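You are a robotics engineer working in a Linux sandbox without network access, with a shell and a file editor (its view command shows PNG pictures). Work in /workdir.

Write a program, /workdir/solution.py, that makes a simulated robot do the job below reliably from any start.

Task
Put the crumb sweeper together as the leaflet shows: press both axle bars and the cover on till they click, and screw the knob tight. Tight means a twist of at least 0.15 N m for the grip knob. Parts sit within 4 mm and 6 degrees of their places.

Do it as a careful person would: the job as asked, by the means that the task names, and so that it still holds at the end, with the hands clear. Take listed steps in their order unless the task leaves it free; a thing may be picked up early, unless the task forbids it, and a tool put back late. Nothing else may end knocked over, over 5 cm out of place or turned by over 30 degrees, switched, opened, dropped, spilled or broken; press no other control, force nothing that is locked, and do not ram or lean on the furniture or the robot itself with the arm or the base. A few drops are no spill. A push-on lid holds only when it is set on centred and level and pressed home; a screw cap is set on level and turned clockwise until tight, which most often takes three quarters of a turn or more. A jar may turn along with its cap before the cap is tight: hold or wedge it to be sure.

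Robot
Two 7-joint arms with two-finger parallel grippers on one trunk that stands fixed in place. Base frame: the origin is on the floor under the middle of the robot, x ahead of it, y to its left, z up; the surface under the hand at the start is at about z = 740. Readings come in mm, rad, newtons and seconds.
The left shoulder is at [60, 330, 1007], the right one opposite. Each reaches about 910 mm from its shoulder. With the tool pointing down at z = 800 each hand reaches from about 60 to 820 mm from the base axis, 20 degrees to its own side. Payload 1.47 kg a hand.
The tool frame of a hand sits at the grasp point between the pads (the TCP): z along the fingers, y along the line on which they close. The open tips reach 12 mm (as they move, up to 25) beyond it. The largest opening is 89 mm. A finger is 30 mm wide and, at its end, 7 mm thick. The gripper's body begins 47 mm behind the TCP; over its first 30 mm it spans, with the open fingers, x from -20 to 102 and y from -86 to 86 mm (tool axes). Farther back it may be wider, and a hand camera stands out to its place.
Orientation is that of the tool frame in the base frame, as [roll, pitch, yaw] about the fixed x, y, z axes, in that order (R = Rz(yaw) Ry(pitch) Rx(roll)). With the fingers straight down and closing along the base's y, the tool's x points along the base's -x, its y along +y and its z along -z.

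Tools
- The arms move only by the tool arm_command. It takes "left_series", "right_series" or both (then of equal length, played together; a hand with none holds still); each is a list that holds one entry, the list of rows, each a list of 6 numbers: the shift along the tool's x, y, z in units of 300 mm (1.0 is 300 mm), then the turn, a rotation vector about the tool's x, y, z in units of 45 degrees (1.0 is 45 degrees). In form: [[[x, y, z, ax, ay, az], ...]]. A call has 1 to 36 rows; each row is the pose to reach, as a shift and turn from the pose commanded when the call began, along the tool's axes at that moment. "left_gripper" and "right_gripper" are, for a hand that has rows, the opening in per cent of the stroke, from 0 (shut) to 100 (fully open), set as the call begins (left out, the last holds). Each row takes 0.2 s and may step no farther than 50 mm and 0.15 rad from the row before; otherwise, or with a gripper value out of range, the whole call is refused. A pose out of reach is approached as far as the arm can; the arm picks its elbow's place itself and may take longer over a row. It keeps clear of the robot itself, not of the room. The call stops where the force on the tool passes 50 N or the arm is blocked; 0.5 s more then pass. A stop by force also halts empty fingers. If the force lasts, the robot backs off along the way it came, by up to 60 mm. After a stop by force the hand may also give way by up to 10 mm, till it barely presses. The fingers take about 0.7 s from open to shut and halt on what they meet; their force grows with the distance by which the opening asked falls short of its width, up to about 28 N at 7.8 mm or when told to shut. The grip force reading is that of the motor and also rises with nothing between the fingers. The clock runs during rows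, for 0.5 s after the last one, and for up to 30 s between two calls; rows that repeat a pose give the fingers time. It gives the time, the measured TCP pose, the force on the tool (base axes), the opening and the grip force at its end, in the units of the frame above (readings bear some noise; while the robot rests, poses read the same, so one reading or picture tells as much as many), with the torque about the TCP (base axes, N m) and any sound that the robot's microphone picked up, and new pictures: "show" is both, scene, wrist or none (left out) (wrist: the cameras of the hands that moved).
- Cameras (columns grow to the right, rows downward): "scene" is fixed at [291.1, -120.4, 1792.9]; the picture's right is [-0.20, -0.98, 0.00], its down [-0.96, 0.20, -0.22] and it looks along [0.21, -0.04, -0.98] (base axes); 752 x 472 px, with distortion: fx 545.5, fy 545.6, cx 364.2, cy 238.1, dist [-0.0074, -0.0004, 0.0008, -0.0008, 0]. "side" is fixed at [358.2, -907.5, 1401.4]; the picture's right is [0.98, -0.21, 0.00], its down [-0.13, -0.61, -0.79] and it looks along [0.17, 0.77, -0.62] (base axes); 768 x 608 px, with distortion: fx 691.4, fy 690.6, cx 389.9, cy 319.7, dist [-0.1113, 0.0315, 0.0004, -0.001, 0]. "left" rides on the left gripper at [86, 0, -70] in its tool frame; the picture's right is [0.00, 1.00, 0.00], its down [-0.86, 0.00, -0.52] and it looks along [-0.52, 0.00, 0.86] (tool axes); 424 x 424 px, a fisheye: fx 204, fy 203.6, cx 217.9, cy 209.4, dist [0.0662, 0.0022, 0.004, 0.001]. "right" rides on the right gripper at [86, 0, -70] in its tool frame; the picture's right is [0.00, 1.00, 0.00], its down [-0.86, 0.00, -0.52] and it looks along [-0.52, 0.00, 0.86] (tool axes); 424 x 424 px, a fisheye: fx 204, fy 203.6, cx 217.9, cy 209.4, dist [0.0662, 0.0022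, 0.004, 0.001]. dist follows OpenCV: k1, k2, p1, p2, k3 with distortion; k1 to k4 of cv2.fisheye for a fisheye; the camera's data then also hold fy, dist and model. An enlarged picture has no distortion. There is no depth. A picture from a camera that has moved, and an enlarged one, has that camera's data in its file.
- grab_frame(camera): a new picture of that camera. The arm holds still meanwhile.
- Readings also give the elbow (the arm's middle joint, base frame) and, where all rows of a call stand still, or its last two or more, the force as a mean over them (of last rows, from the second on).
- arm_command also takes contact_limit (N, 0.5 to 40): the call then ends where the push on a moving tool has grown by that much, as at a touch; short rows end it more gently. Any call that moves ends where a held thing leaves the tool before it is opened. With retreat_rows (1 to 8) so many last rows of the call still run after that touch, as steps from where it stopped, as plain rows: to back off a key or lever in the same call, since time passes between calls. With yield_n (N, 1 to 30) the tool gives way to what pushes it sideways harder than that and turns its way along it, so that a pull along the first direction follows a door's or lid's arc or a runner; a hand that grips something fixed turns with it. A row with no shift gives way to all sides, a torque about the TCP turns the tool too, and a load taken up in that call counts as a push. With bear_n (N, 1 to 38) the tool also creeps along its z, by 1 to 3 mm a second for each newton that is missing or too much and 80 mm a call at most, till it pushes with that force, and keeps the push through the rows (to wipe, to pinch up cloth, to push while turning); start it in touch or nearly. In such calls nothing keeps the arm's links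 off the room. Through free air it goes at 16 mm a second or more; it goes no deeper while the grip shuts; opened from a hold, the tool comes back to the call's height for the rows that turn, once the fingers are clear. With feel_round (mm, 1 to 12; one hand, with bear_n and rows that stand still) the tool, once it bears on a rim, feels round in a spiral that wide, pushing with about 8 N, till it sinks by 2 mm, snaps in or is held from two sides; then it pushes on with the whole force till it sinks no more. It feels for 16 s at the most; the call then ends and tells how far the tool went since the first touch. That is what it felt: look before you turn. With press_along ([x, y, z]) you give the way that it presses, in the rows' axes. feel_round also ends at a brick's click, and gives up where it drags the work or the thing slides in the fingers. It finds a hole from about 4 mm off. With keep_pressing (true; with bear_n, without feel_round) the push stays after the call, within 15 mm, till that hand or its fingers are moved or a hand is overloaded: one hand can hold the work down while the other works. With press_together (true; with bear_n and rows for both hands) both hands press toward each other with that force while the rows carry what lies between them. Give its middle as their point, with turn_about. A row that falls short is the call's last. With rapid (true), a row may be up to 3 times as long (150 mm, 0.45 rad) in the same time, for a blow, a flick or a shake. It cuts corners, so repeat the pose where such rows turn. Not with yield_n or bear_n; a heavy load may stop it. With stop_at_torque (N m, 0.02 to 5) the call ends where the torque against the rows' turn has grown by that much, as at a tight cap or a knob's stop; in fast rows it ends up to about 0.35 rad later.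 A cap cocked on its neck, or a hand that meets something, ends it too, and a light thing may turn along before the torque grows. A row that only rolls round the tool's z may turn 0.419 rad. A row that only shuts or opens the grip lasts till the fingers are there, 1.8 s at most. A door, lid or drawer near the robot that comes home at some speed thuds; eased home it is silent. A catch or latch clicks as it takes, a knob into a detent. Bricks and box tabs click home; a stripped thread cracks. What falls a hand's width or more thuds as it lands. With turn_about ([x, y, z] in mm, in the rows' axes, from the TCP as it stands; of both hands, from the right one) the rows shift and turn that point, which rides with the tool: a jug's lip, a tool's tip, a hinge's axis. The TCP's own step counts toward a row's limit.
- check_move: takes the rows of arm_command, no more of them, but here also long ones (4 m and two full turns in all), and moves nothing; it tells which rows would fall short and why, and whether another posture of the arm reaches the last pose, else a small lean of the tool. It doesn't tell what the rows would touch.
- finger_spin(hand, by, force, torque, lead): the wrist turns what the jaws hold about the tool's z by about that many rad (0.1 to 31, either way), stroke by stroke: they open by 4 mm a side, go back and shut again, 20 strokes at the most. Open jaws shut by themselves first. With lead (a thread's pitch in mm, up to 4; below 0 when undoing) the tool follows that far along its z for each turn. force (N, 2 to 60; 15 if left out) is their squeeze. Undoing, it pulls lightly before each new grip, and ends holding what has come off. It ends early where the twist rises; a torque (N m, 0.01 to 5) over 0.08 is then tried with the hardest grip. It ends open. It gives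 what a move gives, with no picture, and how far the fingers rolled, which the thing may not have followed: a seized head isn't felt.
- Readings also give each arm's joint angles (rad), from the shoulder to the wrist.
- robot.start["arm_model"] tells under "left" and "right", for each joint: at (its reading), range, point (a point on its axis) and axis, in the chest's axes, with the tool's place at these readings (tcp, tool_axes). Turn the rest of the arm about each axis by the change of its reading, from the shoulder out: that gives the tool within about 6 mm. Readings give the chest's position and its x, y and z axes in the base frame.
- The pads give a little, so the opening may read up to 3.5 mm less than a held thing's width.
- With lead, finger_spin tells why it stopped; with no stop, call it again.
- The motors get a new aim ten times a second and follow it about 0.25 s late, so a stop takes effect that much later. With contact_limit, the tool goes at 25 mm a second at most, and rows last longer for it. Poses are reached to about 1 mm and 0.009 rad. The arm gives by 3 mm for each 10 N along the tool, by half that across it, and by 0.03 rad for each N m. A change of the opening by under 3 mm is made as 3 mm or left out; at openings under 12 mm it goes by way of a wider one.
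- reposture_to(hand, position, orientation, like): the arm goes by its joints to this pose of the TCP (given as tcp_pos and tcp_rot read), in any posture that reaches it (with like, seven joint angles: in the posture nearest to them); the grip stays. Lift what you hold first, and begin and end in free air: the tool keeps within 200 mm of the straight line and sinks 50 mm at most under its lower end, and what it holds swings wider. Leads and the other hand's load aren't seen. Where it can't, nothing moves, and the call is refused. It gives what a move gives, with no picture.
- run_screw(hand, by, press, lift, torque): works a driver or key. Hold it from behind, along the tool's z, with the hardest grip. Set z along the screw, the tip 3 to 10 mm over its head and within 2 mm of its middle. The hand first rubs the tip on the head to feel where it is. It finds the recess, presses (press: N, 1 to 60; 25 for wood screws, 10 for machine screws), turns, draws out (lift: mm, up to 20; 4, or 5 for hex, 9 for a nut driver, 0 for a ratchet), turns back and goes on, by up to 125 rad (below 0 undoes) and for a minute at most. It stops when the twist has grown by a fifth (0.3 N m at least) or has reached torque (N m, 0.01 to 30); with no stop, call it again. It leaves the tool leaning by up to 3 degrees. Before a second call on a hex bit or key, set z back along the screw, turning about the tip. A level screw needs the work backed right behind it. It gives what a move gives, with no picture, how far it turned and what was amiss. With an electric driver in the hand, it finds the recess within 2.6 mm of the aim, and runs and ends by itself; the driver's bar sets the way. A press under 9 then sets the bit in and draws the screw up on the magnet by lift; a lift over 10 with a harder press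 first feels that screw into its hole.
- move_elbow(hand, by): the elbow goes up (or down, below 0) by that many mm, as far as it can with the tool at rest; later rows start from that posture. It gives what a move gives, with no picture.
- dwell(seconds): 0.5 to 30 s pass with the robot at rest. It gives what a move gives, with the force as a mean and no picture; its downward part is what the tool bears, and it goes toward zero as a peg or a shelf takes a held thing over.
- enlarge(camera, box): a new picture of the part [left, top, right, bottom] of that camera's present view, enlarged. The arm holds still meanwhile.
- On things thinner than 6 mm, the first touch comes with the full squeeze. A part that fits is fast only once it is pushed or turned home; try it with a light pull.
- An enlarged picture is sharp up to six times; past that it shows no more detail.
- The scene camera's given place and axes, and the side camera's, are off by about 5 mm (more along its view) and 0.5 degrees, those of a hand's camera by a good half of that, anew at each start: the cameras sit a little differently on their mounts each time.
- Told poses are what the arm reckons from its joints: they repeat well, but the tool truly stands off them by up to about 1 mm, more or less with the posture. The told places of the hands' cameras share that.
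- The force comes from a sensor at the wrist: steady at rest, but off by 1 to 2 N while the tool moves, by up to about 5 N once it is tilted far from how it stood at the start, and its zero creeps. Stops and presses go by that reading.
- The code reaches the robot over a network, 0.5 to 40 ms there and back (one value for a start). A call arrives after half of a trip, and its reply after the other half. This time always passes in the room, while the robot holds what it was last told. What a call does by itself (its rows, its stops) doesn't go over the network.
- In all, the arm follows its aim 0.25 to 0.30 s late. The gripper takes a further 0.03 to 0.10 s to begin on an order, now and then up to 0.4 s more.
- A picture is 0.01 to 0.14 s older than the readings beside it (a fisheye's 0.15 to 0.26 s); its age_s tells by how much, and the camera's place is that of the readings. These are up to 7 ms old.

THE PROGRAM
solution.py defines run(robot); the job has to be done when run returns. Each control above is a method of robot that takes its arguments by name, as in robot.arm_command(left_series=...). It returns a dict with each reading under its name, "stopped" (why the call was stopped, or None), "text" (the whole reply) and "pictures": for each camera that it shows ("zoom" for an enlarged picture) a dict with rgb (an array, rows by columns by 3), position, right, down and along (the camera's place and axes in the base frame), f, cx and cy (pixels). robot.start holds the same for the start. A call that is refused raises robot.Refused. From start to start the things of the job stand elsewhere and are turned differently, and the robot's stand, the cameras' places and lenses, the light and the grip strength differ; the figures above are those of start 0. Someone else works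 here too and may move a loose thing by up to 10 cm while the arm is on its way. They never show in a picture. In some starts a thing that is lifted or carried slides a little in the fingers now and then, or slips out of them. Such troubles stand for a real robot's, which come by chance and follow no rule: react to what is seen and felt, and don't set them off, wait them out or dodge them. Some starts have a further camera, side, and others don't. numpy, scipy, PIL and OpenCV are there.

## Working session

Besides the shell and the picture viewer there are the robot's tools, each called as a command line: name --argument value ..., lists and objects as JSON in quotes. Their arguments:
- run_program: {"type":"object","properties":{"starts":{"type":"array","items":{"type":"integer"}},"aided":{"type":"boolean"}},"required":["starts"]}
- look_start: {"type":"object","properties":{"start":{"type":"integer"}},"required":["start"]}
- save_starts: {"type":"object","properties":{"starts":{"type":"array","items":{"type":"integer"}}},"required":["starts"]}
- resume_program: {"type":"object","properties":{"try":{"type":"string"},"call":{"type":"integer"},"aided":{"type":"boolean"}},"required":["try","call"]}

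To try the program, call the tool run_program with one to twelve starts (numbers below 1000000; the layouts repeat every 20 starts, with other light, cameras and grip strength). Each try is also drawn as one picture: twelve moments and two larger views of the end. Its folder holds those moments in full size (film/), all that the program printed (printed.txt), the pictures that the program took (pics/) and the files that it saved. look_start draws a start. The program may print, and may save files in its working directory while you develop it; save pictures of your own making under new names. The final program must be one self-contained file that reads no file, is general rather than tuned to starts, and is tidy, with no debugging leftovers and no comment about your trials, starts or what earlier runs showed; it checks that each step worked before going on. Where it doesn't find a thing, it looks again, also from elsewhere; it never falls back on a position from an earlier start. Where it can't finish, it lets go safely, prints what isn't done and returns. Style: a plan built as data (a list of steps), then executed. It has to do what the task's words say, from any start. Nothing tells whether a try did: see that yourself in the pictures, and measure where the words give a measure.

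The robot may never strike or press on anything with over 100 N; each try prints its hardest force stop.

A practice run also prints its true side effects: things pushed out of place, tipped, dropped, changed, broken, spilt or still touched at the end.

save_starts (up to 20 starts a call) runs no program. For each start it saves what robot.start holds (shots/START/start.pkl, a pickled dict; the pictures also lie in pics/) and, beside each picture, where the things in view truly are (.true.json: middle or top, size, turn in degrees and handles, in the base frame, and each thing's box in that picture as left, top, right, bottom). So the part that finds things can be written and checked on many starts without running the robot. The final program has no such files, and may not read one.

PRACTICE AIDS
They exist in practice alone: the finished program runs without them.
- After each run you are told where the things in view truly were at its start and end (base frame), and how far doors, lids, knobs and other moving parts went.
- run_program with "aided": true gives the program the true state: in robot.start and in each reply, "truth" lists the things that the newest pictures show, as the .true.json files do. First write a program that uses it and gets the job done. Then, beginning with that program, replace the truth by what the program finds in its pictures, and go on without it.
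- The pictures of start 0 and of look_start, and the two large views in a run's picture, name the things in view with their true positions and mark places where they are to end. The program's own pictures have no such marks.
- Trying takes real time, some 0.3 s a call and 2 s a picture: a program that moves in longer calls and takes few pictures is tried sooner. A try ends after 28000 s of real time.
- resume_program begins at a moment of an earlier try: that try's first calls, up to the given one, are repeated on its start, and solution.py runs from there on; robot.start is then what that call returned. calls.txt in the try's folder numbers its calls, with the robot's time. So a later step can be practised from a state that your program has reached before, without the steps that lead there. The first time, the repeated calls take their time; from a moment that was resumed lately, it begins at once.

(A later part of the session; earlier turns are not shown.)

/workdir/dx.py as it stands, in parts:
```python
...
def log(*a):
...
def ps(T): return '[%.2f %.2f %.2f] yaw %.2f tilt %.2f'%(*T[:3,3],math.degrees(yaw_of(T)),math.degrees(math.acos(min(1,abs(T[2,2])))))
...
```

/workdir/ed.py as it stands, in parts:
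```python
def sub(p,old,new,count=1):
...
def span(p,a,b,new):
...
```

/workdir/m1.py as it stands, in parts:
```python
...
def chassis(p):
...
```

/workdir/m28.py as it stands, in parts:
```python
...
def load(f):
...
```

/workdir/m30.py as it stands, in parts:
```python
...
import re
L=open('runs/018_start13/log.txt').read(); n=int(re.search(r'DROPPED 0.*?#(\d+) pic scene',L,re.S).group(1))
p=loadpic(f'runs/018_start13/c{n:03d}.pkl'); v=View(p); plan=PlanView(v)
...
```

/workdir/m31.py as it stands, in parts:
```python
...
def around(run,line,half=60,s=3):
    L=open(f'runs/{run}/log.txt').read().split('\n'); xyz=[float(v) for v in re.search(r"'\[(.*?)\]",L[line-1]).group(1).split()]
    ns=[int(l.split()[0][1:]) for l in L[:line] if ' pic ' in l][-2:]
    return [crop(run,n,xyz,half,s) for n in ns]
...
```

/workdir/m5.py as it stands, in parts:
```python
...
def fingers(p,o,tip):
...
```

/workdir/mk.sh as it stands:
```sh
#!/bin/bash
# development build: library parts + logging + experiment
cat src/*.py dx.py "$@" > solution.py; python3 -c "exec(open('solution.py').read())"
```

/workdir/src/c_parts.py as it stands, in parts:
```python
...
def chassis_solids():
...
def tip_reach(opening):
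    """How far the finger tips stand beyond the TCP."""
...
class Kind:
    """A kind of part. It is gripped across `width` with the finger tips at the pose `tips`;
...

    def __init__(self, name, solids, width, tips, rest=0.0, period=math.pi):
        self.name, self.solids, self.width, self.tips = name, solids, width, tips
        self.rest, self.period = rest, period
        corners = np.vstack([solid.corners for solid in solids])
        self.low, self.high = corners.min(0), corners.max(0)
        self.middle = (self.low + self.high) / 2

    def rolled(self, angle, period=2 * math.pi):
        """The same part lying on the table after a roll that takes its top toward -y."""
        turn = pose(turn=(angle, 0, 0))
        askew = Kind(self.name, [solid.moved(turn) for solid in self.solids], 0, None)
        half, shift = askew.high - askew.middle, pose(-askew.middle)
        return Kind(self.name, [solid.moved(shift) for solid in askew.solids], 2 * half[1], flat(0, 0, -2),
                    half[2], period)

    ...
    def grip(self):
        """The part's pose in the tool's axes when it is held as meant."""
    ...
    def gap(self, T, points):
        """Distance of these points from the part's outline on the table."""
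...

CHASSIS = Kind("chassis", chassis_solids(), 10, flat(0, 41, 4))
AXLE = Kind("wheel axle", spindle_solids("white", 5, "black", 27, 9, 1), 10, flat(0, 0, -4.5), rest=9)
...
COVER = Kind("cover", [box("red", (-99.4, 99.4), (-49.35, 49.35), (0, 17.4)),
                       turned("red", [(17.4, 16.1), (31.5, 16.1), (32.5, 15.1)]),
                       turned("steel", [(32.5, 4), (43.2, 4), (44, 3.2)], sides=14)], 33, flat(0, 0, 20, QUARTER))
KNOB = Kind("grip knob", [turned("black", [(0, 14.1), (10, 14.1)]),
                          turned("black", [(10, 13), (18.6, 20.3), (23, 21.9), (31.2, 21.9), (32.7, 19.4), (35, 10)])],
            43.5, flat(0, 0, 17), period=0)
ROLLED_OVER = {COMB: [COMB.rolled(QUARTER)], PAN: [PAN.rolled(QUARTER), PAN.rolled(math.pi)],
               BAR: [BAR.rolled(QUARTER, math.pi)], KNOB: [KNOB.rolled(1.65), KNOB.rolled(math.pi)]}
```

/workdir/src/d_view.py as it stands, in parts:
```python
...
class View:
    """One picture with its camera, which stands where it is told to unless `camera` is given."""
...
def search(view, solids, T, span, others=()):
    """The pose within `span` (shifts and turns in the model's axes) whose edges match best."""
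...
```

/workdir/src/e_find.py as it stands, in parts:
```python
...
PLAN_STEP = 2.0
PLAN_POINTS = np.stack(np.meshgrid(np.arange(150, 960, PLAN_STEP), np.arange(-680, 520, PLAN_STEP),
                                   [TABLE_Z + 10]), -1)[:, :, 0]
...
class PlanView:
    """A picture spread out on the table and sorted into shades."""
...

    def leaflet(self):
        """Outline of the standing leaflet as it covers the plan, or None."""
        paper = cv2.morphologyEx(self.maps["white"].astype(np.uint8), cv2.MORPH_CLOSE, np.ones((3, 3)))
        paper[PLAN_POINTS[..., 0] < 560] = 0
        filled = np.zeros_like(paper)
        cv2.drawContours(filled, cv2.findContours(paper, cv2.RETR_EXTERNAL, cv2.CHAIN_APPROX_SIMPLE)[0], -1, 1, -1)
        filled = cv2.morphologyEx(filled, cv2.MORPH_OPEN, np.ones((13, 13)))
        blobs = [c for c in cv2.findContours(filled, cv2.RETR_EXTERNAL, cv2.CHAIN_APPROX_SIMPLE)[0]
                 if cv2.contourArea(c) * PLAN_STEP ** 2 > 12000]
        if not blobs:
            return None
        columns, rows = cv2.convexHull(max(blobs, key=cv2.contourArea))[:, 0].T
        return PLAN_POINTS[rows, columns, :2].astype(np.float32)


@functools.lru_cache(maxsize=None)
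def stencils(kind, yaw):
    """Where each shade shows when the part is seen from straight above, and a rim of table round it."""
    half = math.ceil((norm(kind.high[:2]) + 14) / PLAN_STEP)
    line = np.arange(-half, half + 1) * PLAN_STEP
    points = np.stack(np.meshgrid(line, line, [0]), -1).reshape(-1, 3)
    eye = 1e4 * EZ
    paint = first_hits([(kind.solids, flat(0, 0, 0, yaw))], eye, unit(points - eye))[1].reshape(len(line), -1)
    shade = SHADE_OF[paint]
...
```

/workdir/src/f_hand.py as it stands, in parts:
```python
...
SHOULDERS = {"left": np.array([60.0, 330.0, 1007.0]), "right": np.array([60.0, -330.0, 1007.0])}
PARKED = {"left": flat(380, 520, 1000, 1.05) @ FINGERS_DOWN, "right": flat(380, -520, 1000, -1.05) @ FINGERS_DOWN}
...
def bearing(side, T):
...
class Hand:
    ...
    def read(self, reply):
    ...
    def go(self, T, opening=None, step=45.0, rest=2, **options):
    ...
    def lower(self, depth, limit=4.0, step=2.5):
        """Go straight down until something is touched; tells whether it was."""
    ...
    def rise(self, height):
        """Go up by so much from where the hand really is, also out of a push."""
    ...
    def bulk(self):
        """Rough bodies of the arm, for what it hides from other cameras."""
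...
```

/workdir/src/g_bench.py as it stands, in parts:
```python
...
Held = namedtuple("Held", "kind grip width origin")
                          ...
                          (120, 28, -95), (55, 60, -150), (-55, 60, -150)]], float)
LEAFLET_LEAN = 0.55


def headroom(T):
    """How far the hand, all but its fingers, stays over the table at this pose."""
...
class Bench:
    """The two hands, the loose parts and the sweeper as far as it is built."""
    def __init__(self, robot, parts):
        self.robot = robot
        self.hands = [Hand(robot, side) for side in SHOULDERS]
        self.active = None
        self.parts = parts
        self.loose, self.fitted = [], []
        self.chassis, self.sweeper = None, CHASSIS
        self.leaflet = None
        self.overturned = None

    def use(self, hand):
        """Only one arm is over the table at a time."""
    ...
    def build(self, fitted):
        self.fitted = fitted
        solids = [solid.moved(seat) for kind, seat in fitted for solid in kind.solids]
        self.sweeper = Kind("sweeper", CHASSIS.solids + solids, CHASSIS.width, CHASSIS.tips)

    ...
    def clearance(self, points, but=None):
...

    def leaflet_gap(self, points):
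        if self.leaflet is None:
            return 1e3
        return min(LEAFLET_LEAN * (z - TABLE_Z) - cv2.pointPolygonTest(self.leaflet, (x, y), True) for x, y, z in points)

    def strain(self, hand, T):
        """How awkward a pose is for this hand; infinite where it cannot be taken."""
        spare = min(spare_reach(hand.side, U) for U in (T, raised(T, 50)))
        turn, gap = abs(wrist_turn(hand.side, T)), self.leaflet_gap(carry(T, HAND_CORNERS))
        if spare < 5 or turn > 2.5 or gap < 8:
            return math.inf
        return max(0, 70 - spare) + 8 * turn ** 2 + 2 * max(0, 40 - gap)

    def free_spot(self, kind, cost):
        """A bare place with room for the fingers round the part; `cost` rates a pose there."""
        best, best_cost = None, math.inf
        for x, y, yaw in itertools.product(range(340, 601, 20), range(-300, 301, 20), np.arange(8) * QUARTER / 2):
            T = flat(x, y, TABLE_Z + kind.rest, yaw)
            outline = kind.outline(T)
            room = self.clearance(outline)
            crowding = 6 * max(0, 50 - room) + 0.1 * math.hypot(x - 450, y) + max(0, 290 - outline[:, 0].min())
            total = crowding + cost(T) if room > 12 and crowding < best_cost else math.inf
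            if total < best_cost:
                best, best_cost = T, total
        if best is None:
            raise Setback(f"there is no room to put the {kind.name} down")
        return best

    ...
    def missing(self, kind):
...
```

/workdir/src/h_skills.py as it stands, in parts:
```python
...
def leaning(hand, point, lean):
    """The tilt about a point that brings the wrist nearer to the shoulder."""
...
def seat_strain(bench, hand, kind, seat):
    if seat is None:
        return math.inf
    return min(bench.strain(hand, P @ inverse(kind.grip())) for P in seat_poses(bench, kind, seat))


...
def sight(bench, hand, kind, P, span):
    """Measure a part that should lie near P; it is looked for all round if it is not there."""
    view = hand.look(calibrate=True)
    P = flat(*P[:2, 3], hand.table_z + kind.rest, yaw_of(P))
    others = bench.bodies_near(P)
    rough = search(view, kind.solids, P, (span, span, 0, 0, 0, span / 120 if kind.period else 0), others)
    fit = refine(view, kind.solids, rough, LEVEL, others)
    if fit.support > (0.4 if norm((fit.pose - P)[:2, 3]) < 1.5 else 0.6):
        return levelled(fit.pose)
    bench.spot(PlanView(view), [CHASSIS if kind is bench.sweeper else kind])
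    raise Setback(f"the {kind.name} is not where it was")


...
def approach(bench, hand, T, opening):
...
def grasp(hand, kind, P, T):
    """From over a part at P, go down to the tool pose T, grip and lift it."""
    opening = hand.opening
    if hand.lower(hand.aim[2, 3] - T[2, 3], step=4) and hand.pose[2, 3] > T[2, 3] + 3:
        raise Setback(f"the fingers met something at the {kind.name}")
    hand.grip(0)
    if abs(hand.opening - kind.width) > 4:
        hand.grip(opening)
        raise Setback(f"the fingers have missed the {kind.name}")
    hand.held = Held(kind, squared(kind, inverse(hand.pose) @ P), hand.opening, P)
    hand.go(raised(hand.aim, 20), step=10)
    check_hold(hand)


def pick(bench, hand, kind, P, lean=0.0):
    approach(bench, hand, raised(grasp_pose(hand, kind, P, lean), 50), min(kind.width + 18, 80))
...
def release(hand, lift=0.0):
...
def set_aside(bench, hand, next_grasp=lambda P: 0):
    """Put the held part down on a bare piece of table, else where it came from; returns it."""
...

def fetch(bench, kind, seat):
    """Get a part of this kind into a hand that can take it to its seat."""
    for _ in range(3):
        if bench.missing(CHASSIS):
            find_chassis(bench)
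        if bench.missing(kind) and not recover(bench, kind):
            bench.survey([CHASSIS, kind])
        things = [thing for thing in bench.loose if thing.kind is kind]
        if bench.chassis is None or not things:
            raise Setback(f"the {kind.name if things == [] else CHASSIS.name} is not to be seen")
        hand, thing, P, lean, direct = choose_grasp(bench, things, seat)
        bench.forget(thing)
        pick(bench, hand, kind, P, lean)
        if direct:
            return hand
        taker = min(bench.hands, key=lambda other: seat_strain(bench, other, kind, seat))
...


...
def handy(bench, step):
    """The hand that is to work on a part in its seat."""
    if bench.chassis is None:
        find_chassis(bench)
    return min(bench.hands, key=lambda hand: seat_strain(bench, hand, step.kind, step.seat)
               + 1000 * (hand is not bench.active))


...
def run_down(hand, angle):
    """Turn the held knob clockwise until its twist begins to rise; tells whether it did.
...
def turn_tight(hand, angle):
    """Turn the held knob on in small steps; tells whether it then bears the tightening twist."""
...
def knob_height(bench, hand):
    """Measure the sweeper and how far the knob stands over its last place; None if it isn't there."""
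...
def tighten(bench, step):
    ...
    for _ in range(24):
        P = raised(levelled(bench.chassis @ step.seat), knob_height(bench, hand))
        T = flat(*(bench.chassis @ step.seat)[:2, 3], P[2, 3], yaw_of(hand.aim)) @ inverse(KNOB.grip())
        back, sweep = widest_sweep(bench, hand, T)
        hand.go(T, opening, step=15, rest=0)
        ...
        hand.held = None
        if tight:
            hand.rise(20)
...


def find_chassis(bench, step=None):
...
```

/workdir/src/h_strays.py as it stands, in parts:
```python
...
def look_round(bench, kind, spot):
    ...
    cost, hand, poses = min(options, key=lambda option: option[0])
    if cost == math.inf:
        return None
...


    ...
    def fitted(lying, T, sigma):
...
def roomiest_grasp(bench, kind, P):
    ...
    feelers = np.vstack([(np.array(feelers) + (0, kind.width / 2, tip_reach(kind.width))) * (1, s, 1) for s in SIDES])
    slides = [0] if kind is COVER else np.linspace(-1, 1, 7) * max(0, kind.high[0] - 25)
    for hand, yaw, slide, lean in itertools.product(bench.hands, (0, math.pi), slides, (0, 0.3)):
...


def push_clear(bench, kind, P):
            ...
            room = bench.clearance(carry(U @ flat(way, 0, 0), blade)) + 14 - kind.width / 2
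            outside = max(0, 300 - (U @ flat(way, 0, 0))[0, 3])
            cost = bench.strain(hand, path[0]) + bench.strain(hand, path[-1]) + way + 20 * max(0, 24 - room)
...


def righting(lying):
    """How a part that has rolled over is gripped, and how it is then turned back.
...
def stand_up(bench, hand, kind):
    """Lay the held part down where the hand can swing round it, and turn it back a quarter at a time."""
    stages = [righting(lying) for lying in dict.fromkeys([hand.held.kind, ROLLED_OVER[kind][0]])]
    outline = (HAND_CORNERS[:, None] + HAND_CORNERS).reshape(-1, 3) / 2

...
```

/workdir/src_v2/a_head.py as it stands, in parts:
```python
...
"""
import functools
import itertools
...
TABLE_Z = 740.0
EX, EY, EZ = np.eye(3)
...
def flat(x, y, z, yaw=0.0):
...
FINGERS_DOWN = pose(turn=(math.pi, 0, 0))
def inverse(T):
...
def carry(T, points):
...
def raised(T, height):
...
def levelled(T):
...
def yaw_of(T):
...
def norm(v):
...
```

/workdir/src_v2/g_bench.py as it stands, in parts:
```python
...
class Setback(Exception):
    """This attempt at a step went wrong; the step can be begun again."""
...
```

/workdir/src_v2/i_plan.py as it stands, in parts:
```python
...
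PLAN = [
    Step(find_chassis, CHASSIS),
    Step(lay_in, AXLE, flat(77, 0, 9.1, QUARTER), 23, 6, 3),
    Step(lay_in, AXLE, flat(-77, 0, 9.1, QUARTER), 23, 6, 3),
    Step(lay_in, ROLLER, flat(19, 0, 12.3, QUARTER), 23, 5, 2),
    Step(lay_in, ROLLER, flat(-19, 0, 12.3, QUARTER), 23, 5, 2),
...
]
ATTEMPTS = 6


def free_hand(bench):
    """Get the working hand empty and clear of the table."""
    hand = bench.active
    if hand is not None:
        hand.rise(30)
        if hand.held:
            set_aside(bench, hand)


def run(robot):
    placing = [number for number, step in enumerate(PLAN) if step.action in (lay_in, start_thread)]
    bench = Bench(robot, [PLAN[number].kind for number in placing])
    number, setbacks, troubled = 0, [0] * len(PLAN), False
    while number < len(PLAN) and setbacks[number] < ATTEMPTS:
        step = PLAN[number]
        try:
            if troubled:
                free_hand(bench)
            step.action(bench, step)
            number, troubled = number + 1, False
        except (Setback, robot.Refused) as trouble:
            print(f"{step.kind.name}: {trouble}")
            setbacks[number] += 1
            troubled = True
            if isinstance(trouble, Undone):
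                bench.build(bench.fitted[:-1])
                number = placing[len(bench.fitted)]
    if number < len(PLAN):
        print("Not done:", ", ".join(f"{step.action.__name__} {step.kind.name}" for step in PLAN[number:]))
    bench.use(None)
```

```bash
cd /workdir; cat ed.py; cat > p40.py <<'E'
from ed import *
span('src/e_find.py','    def leaflet(self):','@functools.lru_cache','''    def leaflet(self):
        """Outline of the standing leaflet as it covers the plan."""
        return broad_patch(self.maps["white"] * (PLAN_POINTS[..., 0] >= 560))

    def table(self):
        return broad_patch(self.maps["table"])


def broad_patch(mask):
    """The convex outline of the largest broad patch in a plan view's mask, or None."""
    def rims(image):
        return cv2.findContours(image, cv2.RETR_EXTERNAL, cv2.CHAIN_APPROX_SIMPLE)[0]

    mask = cv2.morphologyEx(mask.astype(np.uint8), cv2.MORPH_CLOSE, np.ones((3, 3)))
    filled = cv2.drawContours(np.zeros_like(mask), rims(mask), -1, 1, -1)
    rim = max(rims(cv2.morphologyEx(filled, cv2.MORPH_OPEN, np.ones((13, 13)))), key=cv2.contourArea, default=None)
    if rim is None or cv2.contourArea(rim) * PLAN_STEP ** 2 < 12000:
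        return None
    columns, rows = cv2.convexHull(rim)[:, 0].T
    return PLAN_POINTS[rows, columns, :2].astype(np.float32)


''')
E
python3 p40.py; sed -n 92,125p src/e_find.py; cat > m34.py <<'E'
from dv import *
import re,collections
R=collections.defaultdict(list)
class FH(Hand):
    def __init__(s,side): s.side=side; s.pose=PARKED[side]; s.elbow=SHOULDERS[side]+np.array([40,np.sign(SHOULDERS[side][1])*100,280])
arms=[b for side in SHOULDERS for b in FH(side).bulk()]
for d in sorted(glob.glob('runs/01[4-7]_*'))+sorted(glob.glob('runs/02*')):
    L=open(d+'/log.txt').read(); m=re.search(r'#(\d+) pic scene',L)
    p=pickle.load(open(d+'/c%03d.pkl'%int(m.group(1)),'rb'))
    plan=PlanView(View(p,hides=arms)); t=plan.table(); l=plan.leaflet()
    def edge(y): return next((x for x in range(150,600,2) if cv2.pointPolygonTest(t,(x,y),True)>0),None)
    R[int(d.split('start')[1])%20].append(([edge(y) for y in (-300,0,300)],l is not None))
for k in sorted(R): print(k,R[k])
E
python3 m34.py
```

```text
def sub(p,old,new,count=1):
    p='/workdir/src/'+p; s=open(p).read(); assert old in s,(p,old); open(p,'w').write(s.replace(old,new,count))
def span(p,a,b,new):
    p='/workdir/src/'+p; s=open(p).read(); i=s.index(a); j=s.index(b,i) if b else len(s); open(p,'w').write(s[:i]+new+s[j:])
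        count, labels, stats, _ = cv2.connectedComponentsWithStats(odd)
        usual = stencils(kind, 0.0)[shade].sum()
        for label in sorted(range(1, count), key=lambda label: -stats[label, cv2.CC_STAT_AREA]):
            if 0.25 < stats[label, cv2.CC_STAT_AREA] / usual < 5 and WORK_AREA[labels == label].any():
                cells = PLAN_POINTS[labels == label]
                along = np.linalg.eigh(np.cov(cells[:, :2].T))[1][:, 1]
                yield flat(*cells.mean(0), math.atan2(along[1], along[0]))

    def leaflet(self):
        """Outline of the standing leaflet as it covers the plan, or None."""
        paper = cv2.morphologyEx(self.maps["white"].astype(np.uint8), cv2.MORPH_CLOSE, np.ones((3, 3)))
        paper[PLAN_POINTS[..., 0] < 560] = 0
        filled = np.zeros_like(paper)
        cv2.drawContours(filled, cv2.findContours(paper, cv2.RETR_EXTERNAL, cv2.CHAIN_APPROX_SIMPLE)[0], -1, 1, -1)
        filled = cv2.morphologyEx(filled, cv2.MORPH_OPEN, np.ones((13, 13)))
        blobs = [c for c in cv2.findContours(filled, cv2.RETR_EXTERNAL, cv2.CHAIN_APPROX_SIMPLE)[0]
                 if cv2.contourArea(c) * PLAN_STEP ** 2 > 12000]
        if not blobs:
            return None
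        columns, rows = cv2.convexHull(max(blobs, key=cv2.contourArea))[:, 0].T
        return PLAN_POINTS[rows, columns, :2].astype(np.float32)


@functools.lru_cache(maxsize=None)
def stencils(kind, yaw):
    """Where each shade shows when the part is seen from straight above, and a rim of table round it."""
    half = math.ceil((norm(kind.high[:2]) + 14) / PLAN_STEP)
    line = np.arange(-half, half + 1) * PLAN_STEP
    points = np.stack(np.meshgrid(line, line, [0]), -1).reshape(-1, 3)
    eye = 1e4 * EZ
    paint = first_hits([(kind.solids, flat(0, 0, 0, yaw))], eye, unit(points - eye))[1].reshape(len(line), -1)
    shade = SHADE_OF[paint]
    away = cv2.distanceTransform((paint == TABLE).astype(np.uint8), cv2.DIST_L2, 3) * PLAN_STEP
    masks = {name: shade == name for name in SHADES if (shade == name).sum() > 0.1 * (paint != TABLE).sum()}Traceback (most recent call last):
  File "/workdir/p40.py", line 2, in <module>
    span('src/e_find.py','    def leaflet(self):','@functools.lru_cache','''    def leaflet(self):
    ~~~~^^^^^^^^^^^^^^^^^^^^^^^^^^^^^^^^^^^^^^^^^^^^^^^^^^^^^^^^^^^^^^^^^^^^^^^^^^^^^^^^^^^^^^^^^^
            """Outline of the standing leaflet as it covers the plan."""
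            ^^^^^^^^^^^^^^^^^^^^^^^^^^^^^^^^^^^^^^^^^^^^^^^^^^^^^^^^^^^^
    ...<19 lines>...
    
    
    ''')
    ^^^^
  File "/workdir/ed.py", line 4, in span
    p='/workdir/src/'+p; s=open(p).read(); i=s.index(a); j=s.index(b,i) if b else len(s); open(p,'w').write(s[:i]+new+s[j:])
                           ~~~~^^^
FileNotFoundError: [Errno 2] No such file or directory: '/workdir/src/src/e_find.py'
Traceback (most recent call last):
  File "/workdir/m34.py", line 10, in <module>
    plan=PlanView(View(p,hides=arms)); t=plan.table(); l=plan.leaflet()
                                         ^^^^^^^^^^
AttributeError: 'PlanView' object has no attribute 'table'
```

```bash
cd /workdir; sed -i "s#'src/e_find.py'#'e_find.py'#" p40.py; python3 p40.py; python3 m34.py
```

```text
Traceback (most recent call last):
  File "/workdir/m34.py", line 9, in <module>
    p=pickle.load(open(d+'/c%03d.pkl'%int(m.group(1)),'rb'))
                                          ^^^^^^^
AttributeError: 'NoneType' object has no attribute 'group'
```

```bash
cd /workdir; sed -i "s#^    p=pickle.load#    if not m: continue\n    p=pickle.load#" m34.py; python3 m34.py
```

```text
0 [([276, 272, 270], True), ([270, 268, 266], True)]
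1 [([218, 218, 218], True), ([228, 224, 222], True)]
2 [([272, 272, 272], True), ([266, 264, 260], True)]
3 [([320, 320, 320], True), ([322, 322, 322], True), ([336, 336, 336], True)]
4 [([316, 316, 316], True), ([314, 312, 312], True)]
5 [([328, 328, 328], True), ([328, 324, 322], True)]
6 [([212, 210, 208], True), ([222, 220, 220], True)]
7 [([284, 272, 270], True), ([272, 270, 268], True)]
8 [([324, 324, 324], True), ([324, 324, 408], True), ([324, 322, 320], True)]
9 [([230, 230, 230], True), ([230, 230, 230], True)]
10 [([362, 364, 366], True), ([364, 364, 392], True), ([368, 368, 398], True)]
11 [([286, 284, 284], True), ([268, 268, 272], True)]
12 [([324, 326, 330], True)]
13 [([318, 314, 314], True)]
14 [([320, 320, 320], True)]
15 [([268, 268, 268], True)]
16 [([228, 228, 228], True), ([212, 212, 212], True)]
17 [([276, 276, 278], True)]
18 [([276, 276, 278], True)]
19 [([214, 214, 214], True)]
```

```bash
cd /workdir; cat > p41.py <<'E'
from ed import *
# parts
sub('c_parts.py','''    def __init__(self, name, solids, width, tips, rest=0.0, period=math.pi):
        self.name, self.solids, self.width, self.tips = name, solids, width, tips
        self.rest, self.period = rest, period
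''','''    def __init__(self, name, solids, width=0, tips=None, rest=0.0, period=math.pi, roll=0.0):
        self.name, self.solids, self.width, self.tips = name, solids, width, tips
        self.rest, self.period, self.roll = rest, period, roll
''')
sub('c_parts.py',"for solid in self.solids], 0, None)","for solid in self.solids])")
sub('c_parts.py',"half[2], period)","half[2], period, angle)")
sub('c_parts.py','CHASSIS = Kind("chassis", chassis_solids(), 10, flat(0, 41, 4))','CHASSIS = Kind("chassis", chassis_solids())')
sub('c_parts.py',"KNOB: [KNOB.rolled(1.65), KNOB.rolled(math.pi)]}","KNOB: [KNOB.rolled(angle) for angle in (1.65, 1.25, math.pi)]}")
# bench
sub('g_bench.py','Kind("sweeper", CHASSIS.solids + solids, CHASSIS.width, CHASSIS.tips)','Kind("sweeper", CHASSIS.solids + solids)')
sub('g_bench.py',"        self.leaflet = None\n        self.overturned","        self.table, self.leaflet = None, None\n        self.overturned")
span('g_bench.py','    def leaflet_gap','    def strain','''    def overhang(self, points):
        """By how much these points come too near to the table's edge."""
        if self.table is None:
            return 0
        return max(0, EDGE_MARGIN - min(cv2.pointPolygonTest(self.table, (x, y), True) for x, y, _ in points))

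    def leaflet_gap(self, points):
        if self.leaflet is None:
            return 1e3
        return min(LEAFLET_LEAN * (z - TABLE_Z) - cv2.pointPolygonTest(self.leaflet, (x, y), True)
                   for x, y, z in points)

''')
sub('g_bench.py',"LEAFLET_LEAN = 0.55\n","LEAFLET_LEAN = 0.55\nEDGE_MARGIN = 40\n")
span('g_bench.py','            room = self.clearance(outline)','            if total < best_cost','''            room, overhang = self.clearance(outline), self.overhang(outline)
            crowding = 6 * max(0, 50 - room) + 0.1 * math.hypot(x - 450, y) + 10 * overhang
            total = crowding + cost(T) if room > 12 and overhang < 20 and crowding < best_cost else math.inf
''')
sub('g_bench.py',"range(340, 601, 20)","range(340, 641, 20)")
sub('g_bench.py',"""            if self.leaflet is None:
                self.leaflet = plan.leaflet()
""","""            if self.table is None:
                self.table = plan.table()
            if self.leaflet is None:
                self.leaflet = plan.leaflet()
""")
# skills
sub('h_skills.py',"[CHASSIS if kind is bench.sweeper else kind]","[kind]")
sub('h_skills.py','''    if seat is None:
        return math.inf
''','')
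span('h_skills.py','def fetch(bench','        if bench.missing(kind) and not','''def shove(bench, hand, start, end):
    """Push along the table with the shut fingers."""
    approach(bench, hand, raised(start, 45), 0)
    if not hand.lower(45):
        hand.go(end, step=5, contact_limit=6)
    hand.rise(45)


def draw_nearer(bench):
    """Pull the sweeper some way toward the robot; the hand leans to reach behind it."""
    hand = min(bench.hands, key=lambda hand: norm(bench.chassis[:3, 3] - SHOULDERS[hand.side]))
    line = flat(*bench.chassis[:2, 3], hand.table_z + 5, bearing(hand.side, bench.chassis))
    edge = next(x for x in itertools.count() if bench.sweeper.gap(bench.chassis, carry(line, x * EX)) > 0)
    start, end = (leaning(hand, carry(line, x * EX), 0.45) @ line @ flat(x, 0, tip_reach(0)) @ FINGERS_DOWN
                  for x in (edge + 45, edge))
    if bench.strain(hand, start) == math.inf:
        raise Setback("the sweeper is out of reach")
    shove(bench, hand, start, end)


def reach_seat(bench, kind, seat):
    """Make sure that the sweeper's place is known and that a hand can work at this seat."""
    if bench.chassis is None:
        find_chassis(bench)
    if min(seat_strain(bench, hand, kind, seat) for hand in bench.hands) == math.inf:
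        draw_nearer(bench)
        find_chassis(bench)


def fetch(bench, kind, seat):
    """Get a part of this kind into a hand that can take it to its seat."""
    for _ in range(3):
        reach_seat(bench, kind, seat)
''')
sub('h_skills.py','''    if bench.chassis is None:
        find_chassis(bench)
    return min(bench.hands''','''    reach_seat(bench, step.kind, step.seat)
    return min(bench.hands''')
span('h_skills.py','''        hand.grip(0)
        hand.held = Held(KNOB''','''        if tight:''','''        hand.grip(0)
        if abs(hand.opening - KNOB.width) > 3:
            hand.grip(opening)
            raise Setback("the fingers have missed the knob")
        hand.go(flat(*(anchor - T)[:2, 3], 0) @ hand.aim, step=2, rest=0)
        tight = snug and turn_tight(hand, sweep)
        snug = not snug and run_down(hand, sweep)
        hand.rise(0)
        hand.grip(opening)
''')
sub('h_skills.py','''        P = raised(levelled(bench.chassis @ step.seat), knob_height(bench, hand))
        T = flat(*(bench.chassis @ step.seat)[:2, 3], P[2, 3], yaw_of(hand.aim)) @ inverse(KNOB.grip())
''','''        height = knob_height(bench, hand)
        T = flat(*raised(bench.chassis @ step.seat, height)[:3, 3], yaw_of(hand.aim)) @ inverse(KNOB.grip())
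''')
# strays
sub('h_strays.py',"max(0, kind.high[0] - 25)","max(0, kind.high[0] - 35)")
span('h_strays.py','            outside = max(0, 300','def righting','''            cost = bench.strain(hand, path[0]) + bench.strain(hand, path[-1]) + 20 * bench.overhang(ahead)
            options.append((cost + abs(aside) + (way if room > 20 else 500 - way), hand, path))
    cost, hand, path = min(options, key=lambda option: option[0], default=(math.inf, None, None))
    if cost > 2000:
        return False
    shove(bench, hand, path[0], path[-1])
    return True


''')
sub('h_strays.py',"    stages = [righting(lying) for lying in dict.fromkeys([hand.held.kind, ROLLED_OVER[kind][0]])]\n",
"""    stages = [righting(hand.held.kind)]
    if hand.held.kind.roll == math.pi:
        stages.append(righting(ROLLED_OVER[kind][0]))
""")
E
python3 p41.py; ./mk.sh; grep -n "def push_clear" -A24 src/h_strays.py
```

```text
96:def push_clear(bench, kind, P):
97-    """Push a hemmed-in part along its length to where it has room; tells whether there was a way."""
98-    options, blade = [], np.array([(x, y, 0) for x in np.linspace(-16, 16, 5) for y in (-14, 0, 14)])
99-    for hand, turn, yaw, aside, way in itertools.product(bench.hands, (0, math.pi), (QUARTER, -QUARTER),
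100-                                                         (0, -10, 10, -13, 13), range(30, 151, 30)):
101-        U = levelled(P) @ flat(0, 0, 0, turn)
102-        path = [flat(*carry(U, np.array([x - kind.high[0] - 18, aside, 0]))[:2], hand.table_z + 3 + tip_reach(0),
103-                     yaw_of(U) + yaw) @ FINGERS_DOWN for x in np.linspace(0, way + 11, 8)]
104-        ahead = carry(U, np.outer(np.linspace(0, way, 12) + kind.high[0], EX))
105-        if bench.clearance(np.vstack([ahead, *[carry(T, blade) for T in path]])) > 1:
106-            room = bench.clearance(carry(U @ flat(way, 0, 0), blade)) + 14 - kind.width / 2
107-            cost = bench.strain(hand, path[0]) + bench.strain(hand, path[-1]) + 20 * bench.overhang(ahead)
108-            options.append((cost + abs(aside) + (way if room > 20 else 500 - way), hand, path))
109-    cost, hand, path = min(options, key=lambda option: option[0], default=(math.inf, None, None))
110-    if cost > 2000:
111-        return False
112-    shove(bench, hand, path[0], path[-1])
113-    return True
114-
115-
116-def righting(lying):
117-    """How a part that has rolled over is gripped, and how it is then turned back.
118-    The hand leans far over to grip its ends; a bar is gripped as ever and tipped out of the fingers."""
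119-    if lying.name not in ENDS:
120-        return lying, pose(turn=(-0.95, 0, 0))
```

```bash
cd /workdir; cat > p42.py <<'E'
from ed import *
sub('h_strays.py',"for T in path]])) > 1:","for T in path]])) > 1 and bench.overhang(ahead[-1:]) < 20:")
sub('h_strays.py',"""        if bench.clearance(np.vstack([ahead, *[carry(T, blade) for T in path]])) > 1 and bench.overhang(ahead[-1:]) < 20:
""","""        swept = np.vstack([ahead, *[carry(T, blade) for T in path]])
        if bench.clearance(swept) > 1 and bench.overhang(ahead[-1:]) < 20:
""")
sub('h_strays.py',""" + 20 * bench.overhang(ahead)
            options.append((cost + abs(aside) + (way""",""" + abs(aside)
            options.append((cost + (way""")
sub('h_strays.py',"if cost > 2000:","if cost == math.inf:")
span('i_plan.py','def free_hand',None,'''def free_hand(bench):
    """Get the working hand empty and clear of the table."""
    hand = bench.active
    if hand is not None:
        hand.rise(30)
        if hand.held:
            set_aside(bench, hand)


def withdraw(bench):
    """Take both arms away; a part that cannot be taken to a bare place is put down where it is."""
    hand = bench.active
    with contextlib.suppress(Setback, bench.robot.Refused):
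        if hand is not None and hand.held:
            free_hand(bench)
    with contextlib.suppress(Setback, bench.robot.Refused):
        if hand is not None and hand.held:
            hand.lower(headroom(hand.aim) - 8)
            release(hand)
        bench.use(None)


def run(robot):
    placing = [number for number, step in enumerate(PLAN) if step.action in (lay_in, start_thread)]
    bench = Bench(robot, [PLAN[number].kind for number in placing])
    number, setbacks, troubled = 0, [0] * len(PLAN), False
    while number < len(PLAN) and setbacks[number] < ATTEMPTS:
        step = PLAN[number]
        try:
            if troubled:
                free_hand(bench)
            step.action(bench, step)
            number, troubled = number + 1, False
        except (Setback, robot.Refused) as trouble:
            print(f"{wording(step)}: {trouble}")
            setbacks[number] += 1
            troubled = True
            if isinstance(trouble, Undone):
                bench.build(bench.fitted[:-1])
                number = placing[len(bench.fitted)]
    withdraw(bench)
    left = [wording(step) for step in PLAN[number:]]
    print("Not done: " + ", ".join(left) if left else "The sweeper is put together and its knob is tight.")
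''')
sub('i_plan.py','ATTEMPTS = 6\n','''VERBS = {find_chassis: "find", lay_in: "put in", press_home: "press home", start_thread: "set on", tighten: "tighten"}
ATTEMPTS = 6


def wording(step):
    return f"{VERBS[step.action]} the {step.kind.name}"
''')
sub('a_head.py',"import functools","import contextlib\nimport functools")
E
python3 p42.py; cat > e7.py <<'E'

# layout 10: narrower reach, to exercise draw_nearer
_sr0=spare_reach
_ss0=seat_strain
_dn=[0]
def seat_strain(bench,hand,kind,seat):
    if kind in (AXLE,COVER) and bench.chassis[0,3]>(690 if kind is AXLE else 650): return math.inf
    return _ss0(bench,hand,kind,seat)
_d0=draw_nearer
def draw_nearer(b):
    log('DRAW',ps(b.chassis)); _d0(b)
E
./mk.sh e7.py
```

```text
(no output)
```

run_program --starts '[10]'

```text
start 10: the program ran to its end; ended at 849 s after 478 calls; force stops 0; side effects: none; picture: runs/022_start10/film.png
truly, at the start (base frame, mm): sweeper chassis middle [697.0, -101.0, 754.0], turned 92.0 degrees; wheel axle middle [512.0, -196.0, 749.0], turned -13.0 degrees; brush roller middle [764.0, 57.0, 752.0], turned -130.0 degrees; crumb pan middle [611.0, 196.0, 752.0], turned 15.0 degrees; wheel axle middle [634.0, 86.0, 749.0], turned -118.0 degrees; brush roller middle [490.0, 98.0, 752.0], turned -164.0 degrees; crumb pan middle [744.0, 182.0, 752.0], turned -139.0 degrees; brush comb middle [421.0, 156.0, 751.0], turned 24.0 degrees; axle bar middle [475.0, -6.0, 745.0], turned 158.0 degrees; axle bar middle [398.0, -207.0, 745.0], turned -79.0 degrees; sweeper cover middle [647.0, -381.0, 762.0], turned -82.0 degrees; grip knob middle [496.0, -303.0, 757.0], turned -57.0 degrees
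truly, at the end (base frame, mm): sweeper chassis middle [627.0, -116.0, 754.0], turned 99.0 degrees; wheel axle middle [614.0, -40.0, 749.0], turned -81.0 degrees; brush roller middle [629.0, -135.0, 752.0], turned -81.0 degrees; crumb pan middle [619.0, -68.0, 755.0], turned 99.0 degrees; wheel axle middle [638.0, -192.0, 749.0], turned -81.0 degrees; brush roller middle [623.0, -97.0, 752.0], turned 99.0 degrees; crumb pan middle [634.0, -164.0, 755.0], turned -81.0 degrees; brush comb middle [627.0, -116.0, 758.0], turned -81.0 degrees; axle bar middle [586.0, -122.0, 765.0], turned -81.0 degrees; axle bar middle [667.0, -110.0, 765.0], turned -81.0 degrees; sweeper cover middle [627.0, -116.0, 778.0], turned -81.0 degrees; grip knob middle [627.0, -116.0, 806.0], turned -45.0 degrees; toothpick pot middle [480.0, 765.0, 770.0], turned -90.0 degrees; soy sauce cruet middle [520.0, 850.0, 783.0], turned -90.0 degrees; white dish middle [685.0, 695.0, 748.0], turned -90.0 degrees
put in the crumb pan: the crumb pan has slipped
put in the cover: the cover has slipped
The sweeper is put together and its knob is tight.
```

```bash
cd /workdir; grep -n "DRAW\|SETBACK\|SURVEY\|STRAY\|PUSHED\|shove" runs/022_start10/log.txt | cut -c1-210
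```

```text
5:SURVEY [695.70 -110.24 740.01] yaw 91.45 tilt 0.01 [('cover', 644, -391), ('bar', 472, -14), ('bar', 395, -215), ('pan', 610, 188), ('pan', 742, 173), ('roller', 764, 48), ('roller', 488, 90), ('axle', 632, 7
6:DRAW [695.70 -110.24 740.01] yaw 91.45 tilt 0.01
7:#5 31s travel<approach<shove r [774.70 -84.40 812.60] yaw 19.08 tilt 25.78 F [ 0.3 -0.5  0.2] T [0.05 0.05 0.03] o 0.0 q7 -0.05
8:#6 35s lower<shove<draw_nearer r [774.60 -84.50 770.40] yaw 19.14 tilt 25.73 F [ 0.1 -0.8  0.7] T [0.1  0.03 0.05] o 0.0 q7 -0.05 STOP row 19 
9:#7 37s rise<shove<draw_nearer r [774.70 -84.20 815.00] yaw 19.08 tilt 25.78 F [ 0.3 -0.6  0. ] T [0.07 0.03 0.04] o 0.0 q7 -0.05
13:SURVEY [695.70 -110.22 740.01] yaw 91.44 tilt 0.01 [('cover', 644, -391), ('bar', 472, -14), ('bar', 395, -215), ('pan', 610, 188), ('pan', 742, 173), ('roller', 764, 48), ('roller', 488, 91), ('axle', 632, 
30:DRAW [695.70 -110.22 740.01] yaw 91.44 tilt 0.01
32:#24 83s travel<approach<shove r [774.10 -84.00 814.40] yaw 19.08 tilt 26.18 F [ 0.  -0.8  0.2] T [0.09 0.02 0.05] o 0.0 q7 -0.02
33:#25 88s lower<shove<draw_nearer r [774.60 -83.50 770.60] yaw 19.08 tilt 26.18 F [-0.3 -1.   2.2] T [0.09 0.05 0.07] o 0.0 q7 -0.01
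34:#26 90s shove<draw_nearer<draw_nearer r [736.20 -95.60 770.50] yaw 18.91 tilt 25.78 F [-1.2 -1.   2.6] T [0.08 0.05 0.04] o 0.0 q7 -0.04 STOP row 10 
35:#27 91s rise<shove<draw_nearer r [737.10 -95.20 815.30] yaw 18.91 tilt 26.01 F [ 0.1 -0.8  0.4] T [0.09 0.03 0.05] o 0.0 q7 -0.04
39:SURVEY [672.21 -113.77 740.01] yaw 92.67 tilt 0.01 [('cover', 644, -391), ('bar', 472, -14), ('bar', 395, -215), ('pan', 610, 188), ('pan', 742, 173), ('roller', 763, 48), ('roller', 488, 90), ('axle', 619, 
227:SETBACK the crumb pan has slipped
236:STRAY crumb pan ('up', '[552.90 106.85 751.80] yaw 153.46 tilt 0.01', 'room 100') truth None
403:DRAW [679.94 -102.73 741.58] yaw 92.94 tilt 0.06
404:#278 488s travel<approach<shove r [758.00 -74.10 814.10] yaw 20.40 tilt 25.90 F [ 0.  -1.   0.6] T [0.11 0.06 0.07] o 0.0 q7 0.02
405:#279 493s lower<shove<draw_nearer r [758.10 -73.90 770.40] yaw 20.40 tilt 26.01 F [ 0.9 -0.2  1.9] T [0.06 0.03 0.04] o 0.0 q7 0.03
406:#280 495s shove<draw_nearer<draw_nearer r [722.50 -87.10 770.20] yaw 20.40 tilt 25.73 F [-2.  -2.   4.5] T [0.12 0.06 0.07] o 0.0 q7 0.03 STOP row 10 
407:#281 497s rise<shove<draw_nearer r [722.30 -87.20 813.90] yaw 20.40 tilt 25.90 F [ 0.2 -0.8 -0.2] T [0.1  0.04 0.07] o 0.0 q7 0.03
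411:SURVEY [653.30 -119.37 740.00] yaw 95.74 tilt 0.00 [('cover', 644, -391), ('knob', 493, -312)]
427:DRAW [653.30 -119.37 740.00] yaw 95.74 tilt 0.00
428:#297 534s travel<approach<shove r [731.00 -92.60 814.60] yaw 19.31 tilt 25.78 F [ 0.4 -0.8  0.3] T [0.08 0.09 0.07] o 0.0 q7 -0.04
429:#298 539s lower<shove<draw_nearer r [731.20 -92.30 770.40] yaw 19.31 tilt 25.90 F [ 0.  -0.7  1.8] T [0.08 0.02 0.06] o 0.0 q7 -0.04
430:#299 542s shove<draw_nearer<draw_nearer r [688.80 -107.00 770.20] yaw 19.31 tilt 25.90 F [2.  0.5 2.8] T [0.01 0.02 0.02] o 0.0 q7 -0.04
431:#300 543s rise<shove<draw_nearer r [688.30 -107.50 815.10] yaw 19.31 tilt 25.78 F [ 0.  -1.1  0.4] T [0.12 0.05 0.08] o 0.0 q7 -0.04
435:SURVEY [622.22 -127.82 740.00] yaw 96.72 tilt 0.00 [('cover', 458, -7), ('knob', 493, -312)]
447:SETBACK the cover has slipped
460:STRAY cover ('up', '[460.39 0.30 762.01] yaw 90.60 tilt 0.11', 'room 56') truth None
```

View /workdir/runs/022_start10/film.png

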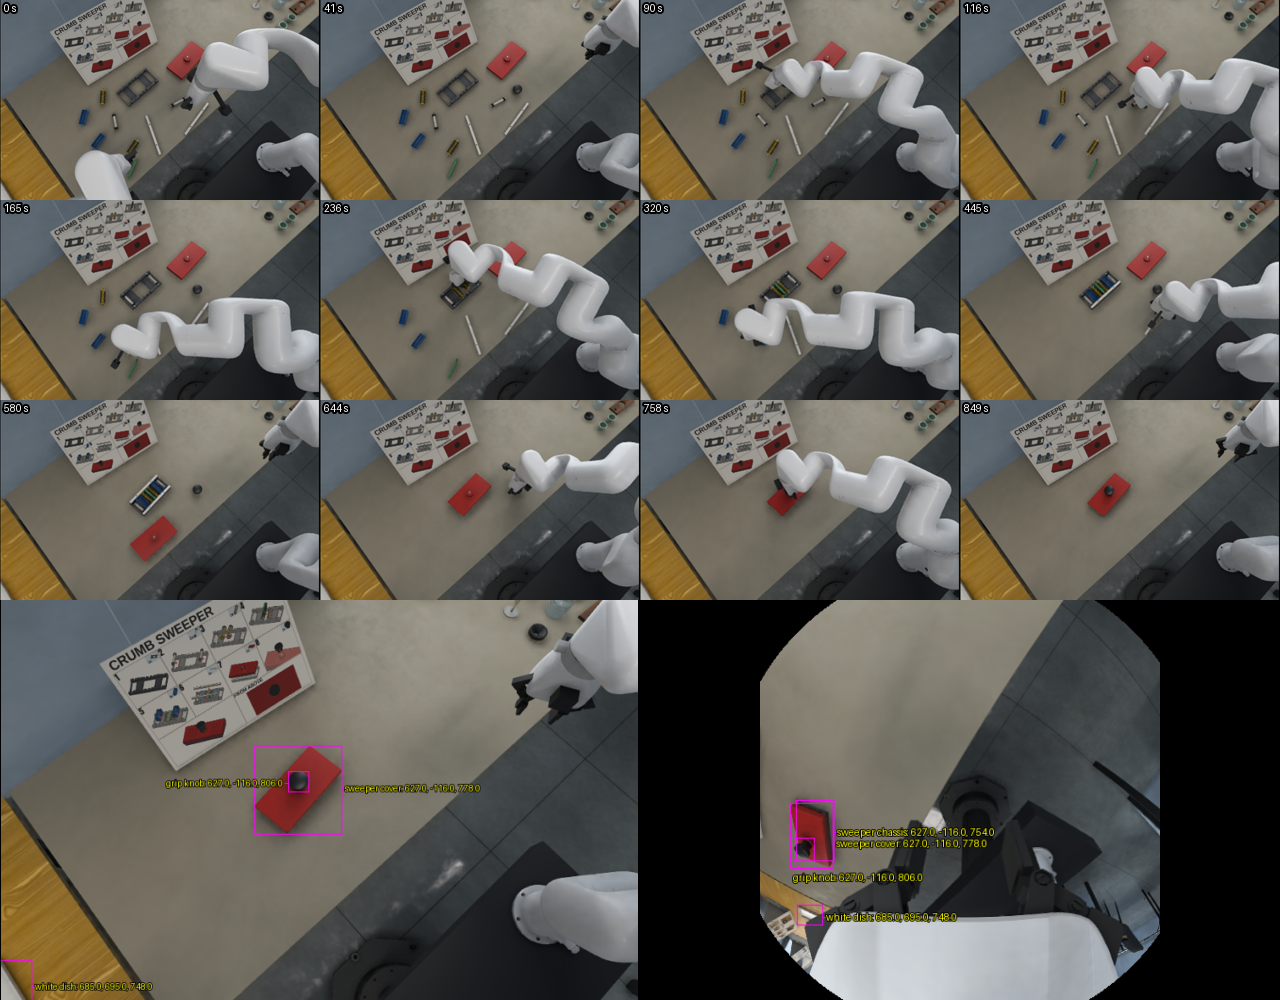

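```bash
cd /workdir; cat > p43.py <<'E'
from ed import *
sub('h_skills.py',"hand.table_z + 5, bearing","hand.table_z + 9, bearing")
span('h_skills.py','''    if min(seat_strain(bench, hand, kind, seat) for hand in bench.hands) == math.inf:''','def fetch','''    if min(seat_strain(bench, hand, kind, seat) for hand in bench.hands) == math.inf:
        draw_nearer(bench)
        bench.chassis = None
        raise Setback("the sweeper had to be drawn nearer")


''')
sub('h_skills.py',"    shove(bench, hand, start, end)\n","    shove(bench, hand, start, end)\n")
E
python3 p43.py; sed -i "s/^MODES=.*/MODES={AXLE:'by on',ROLLER:'by none none',COMB:'none none by',PAN:'none none by',BAR:'tip tip by',COVER:'none',KNOB:'tip'}/" e6.py; ./mk.sh e6.py
```

```text
(no output)
```

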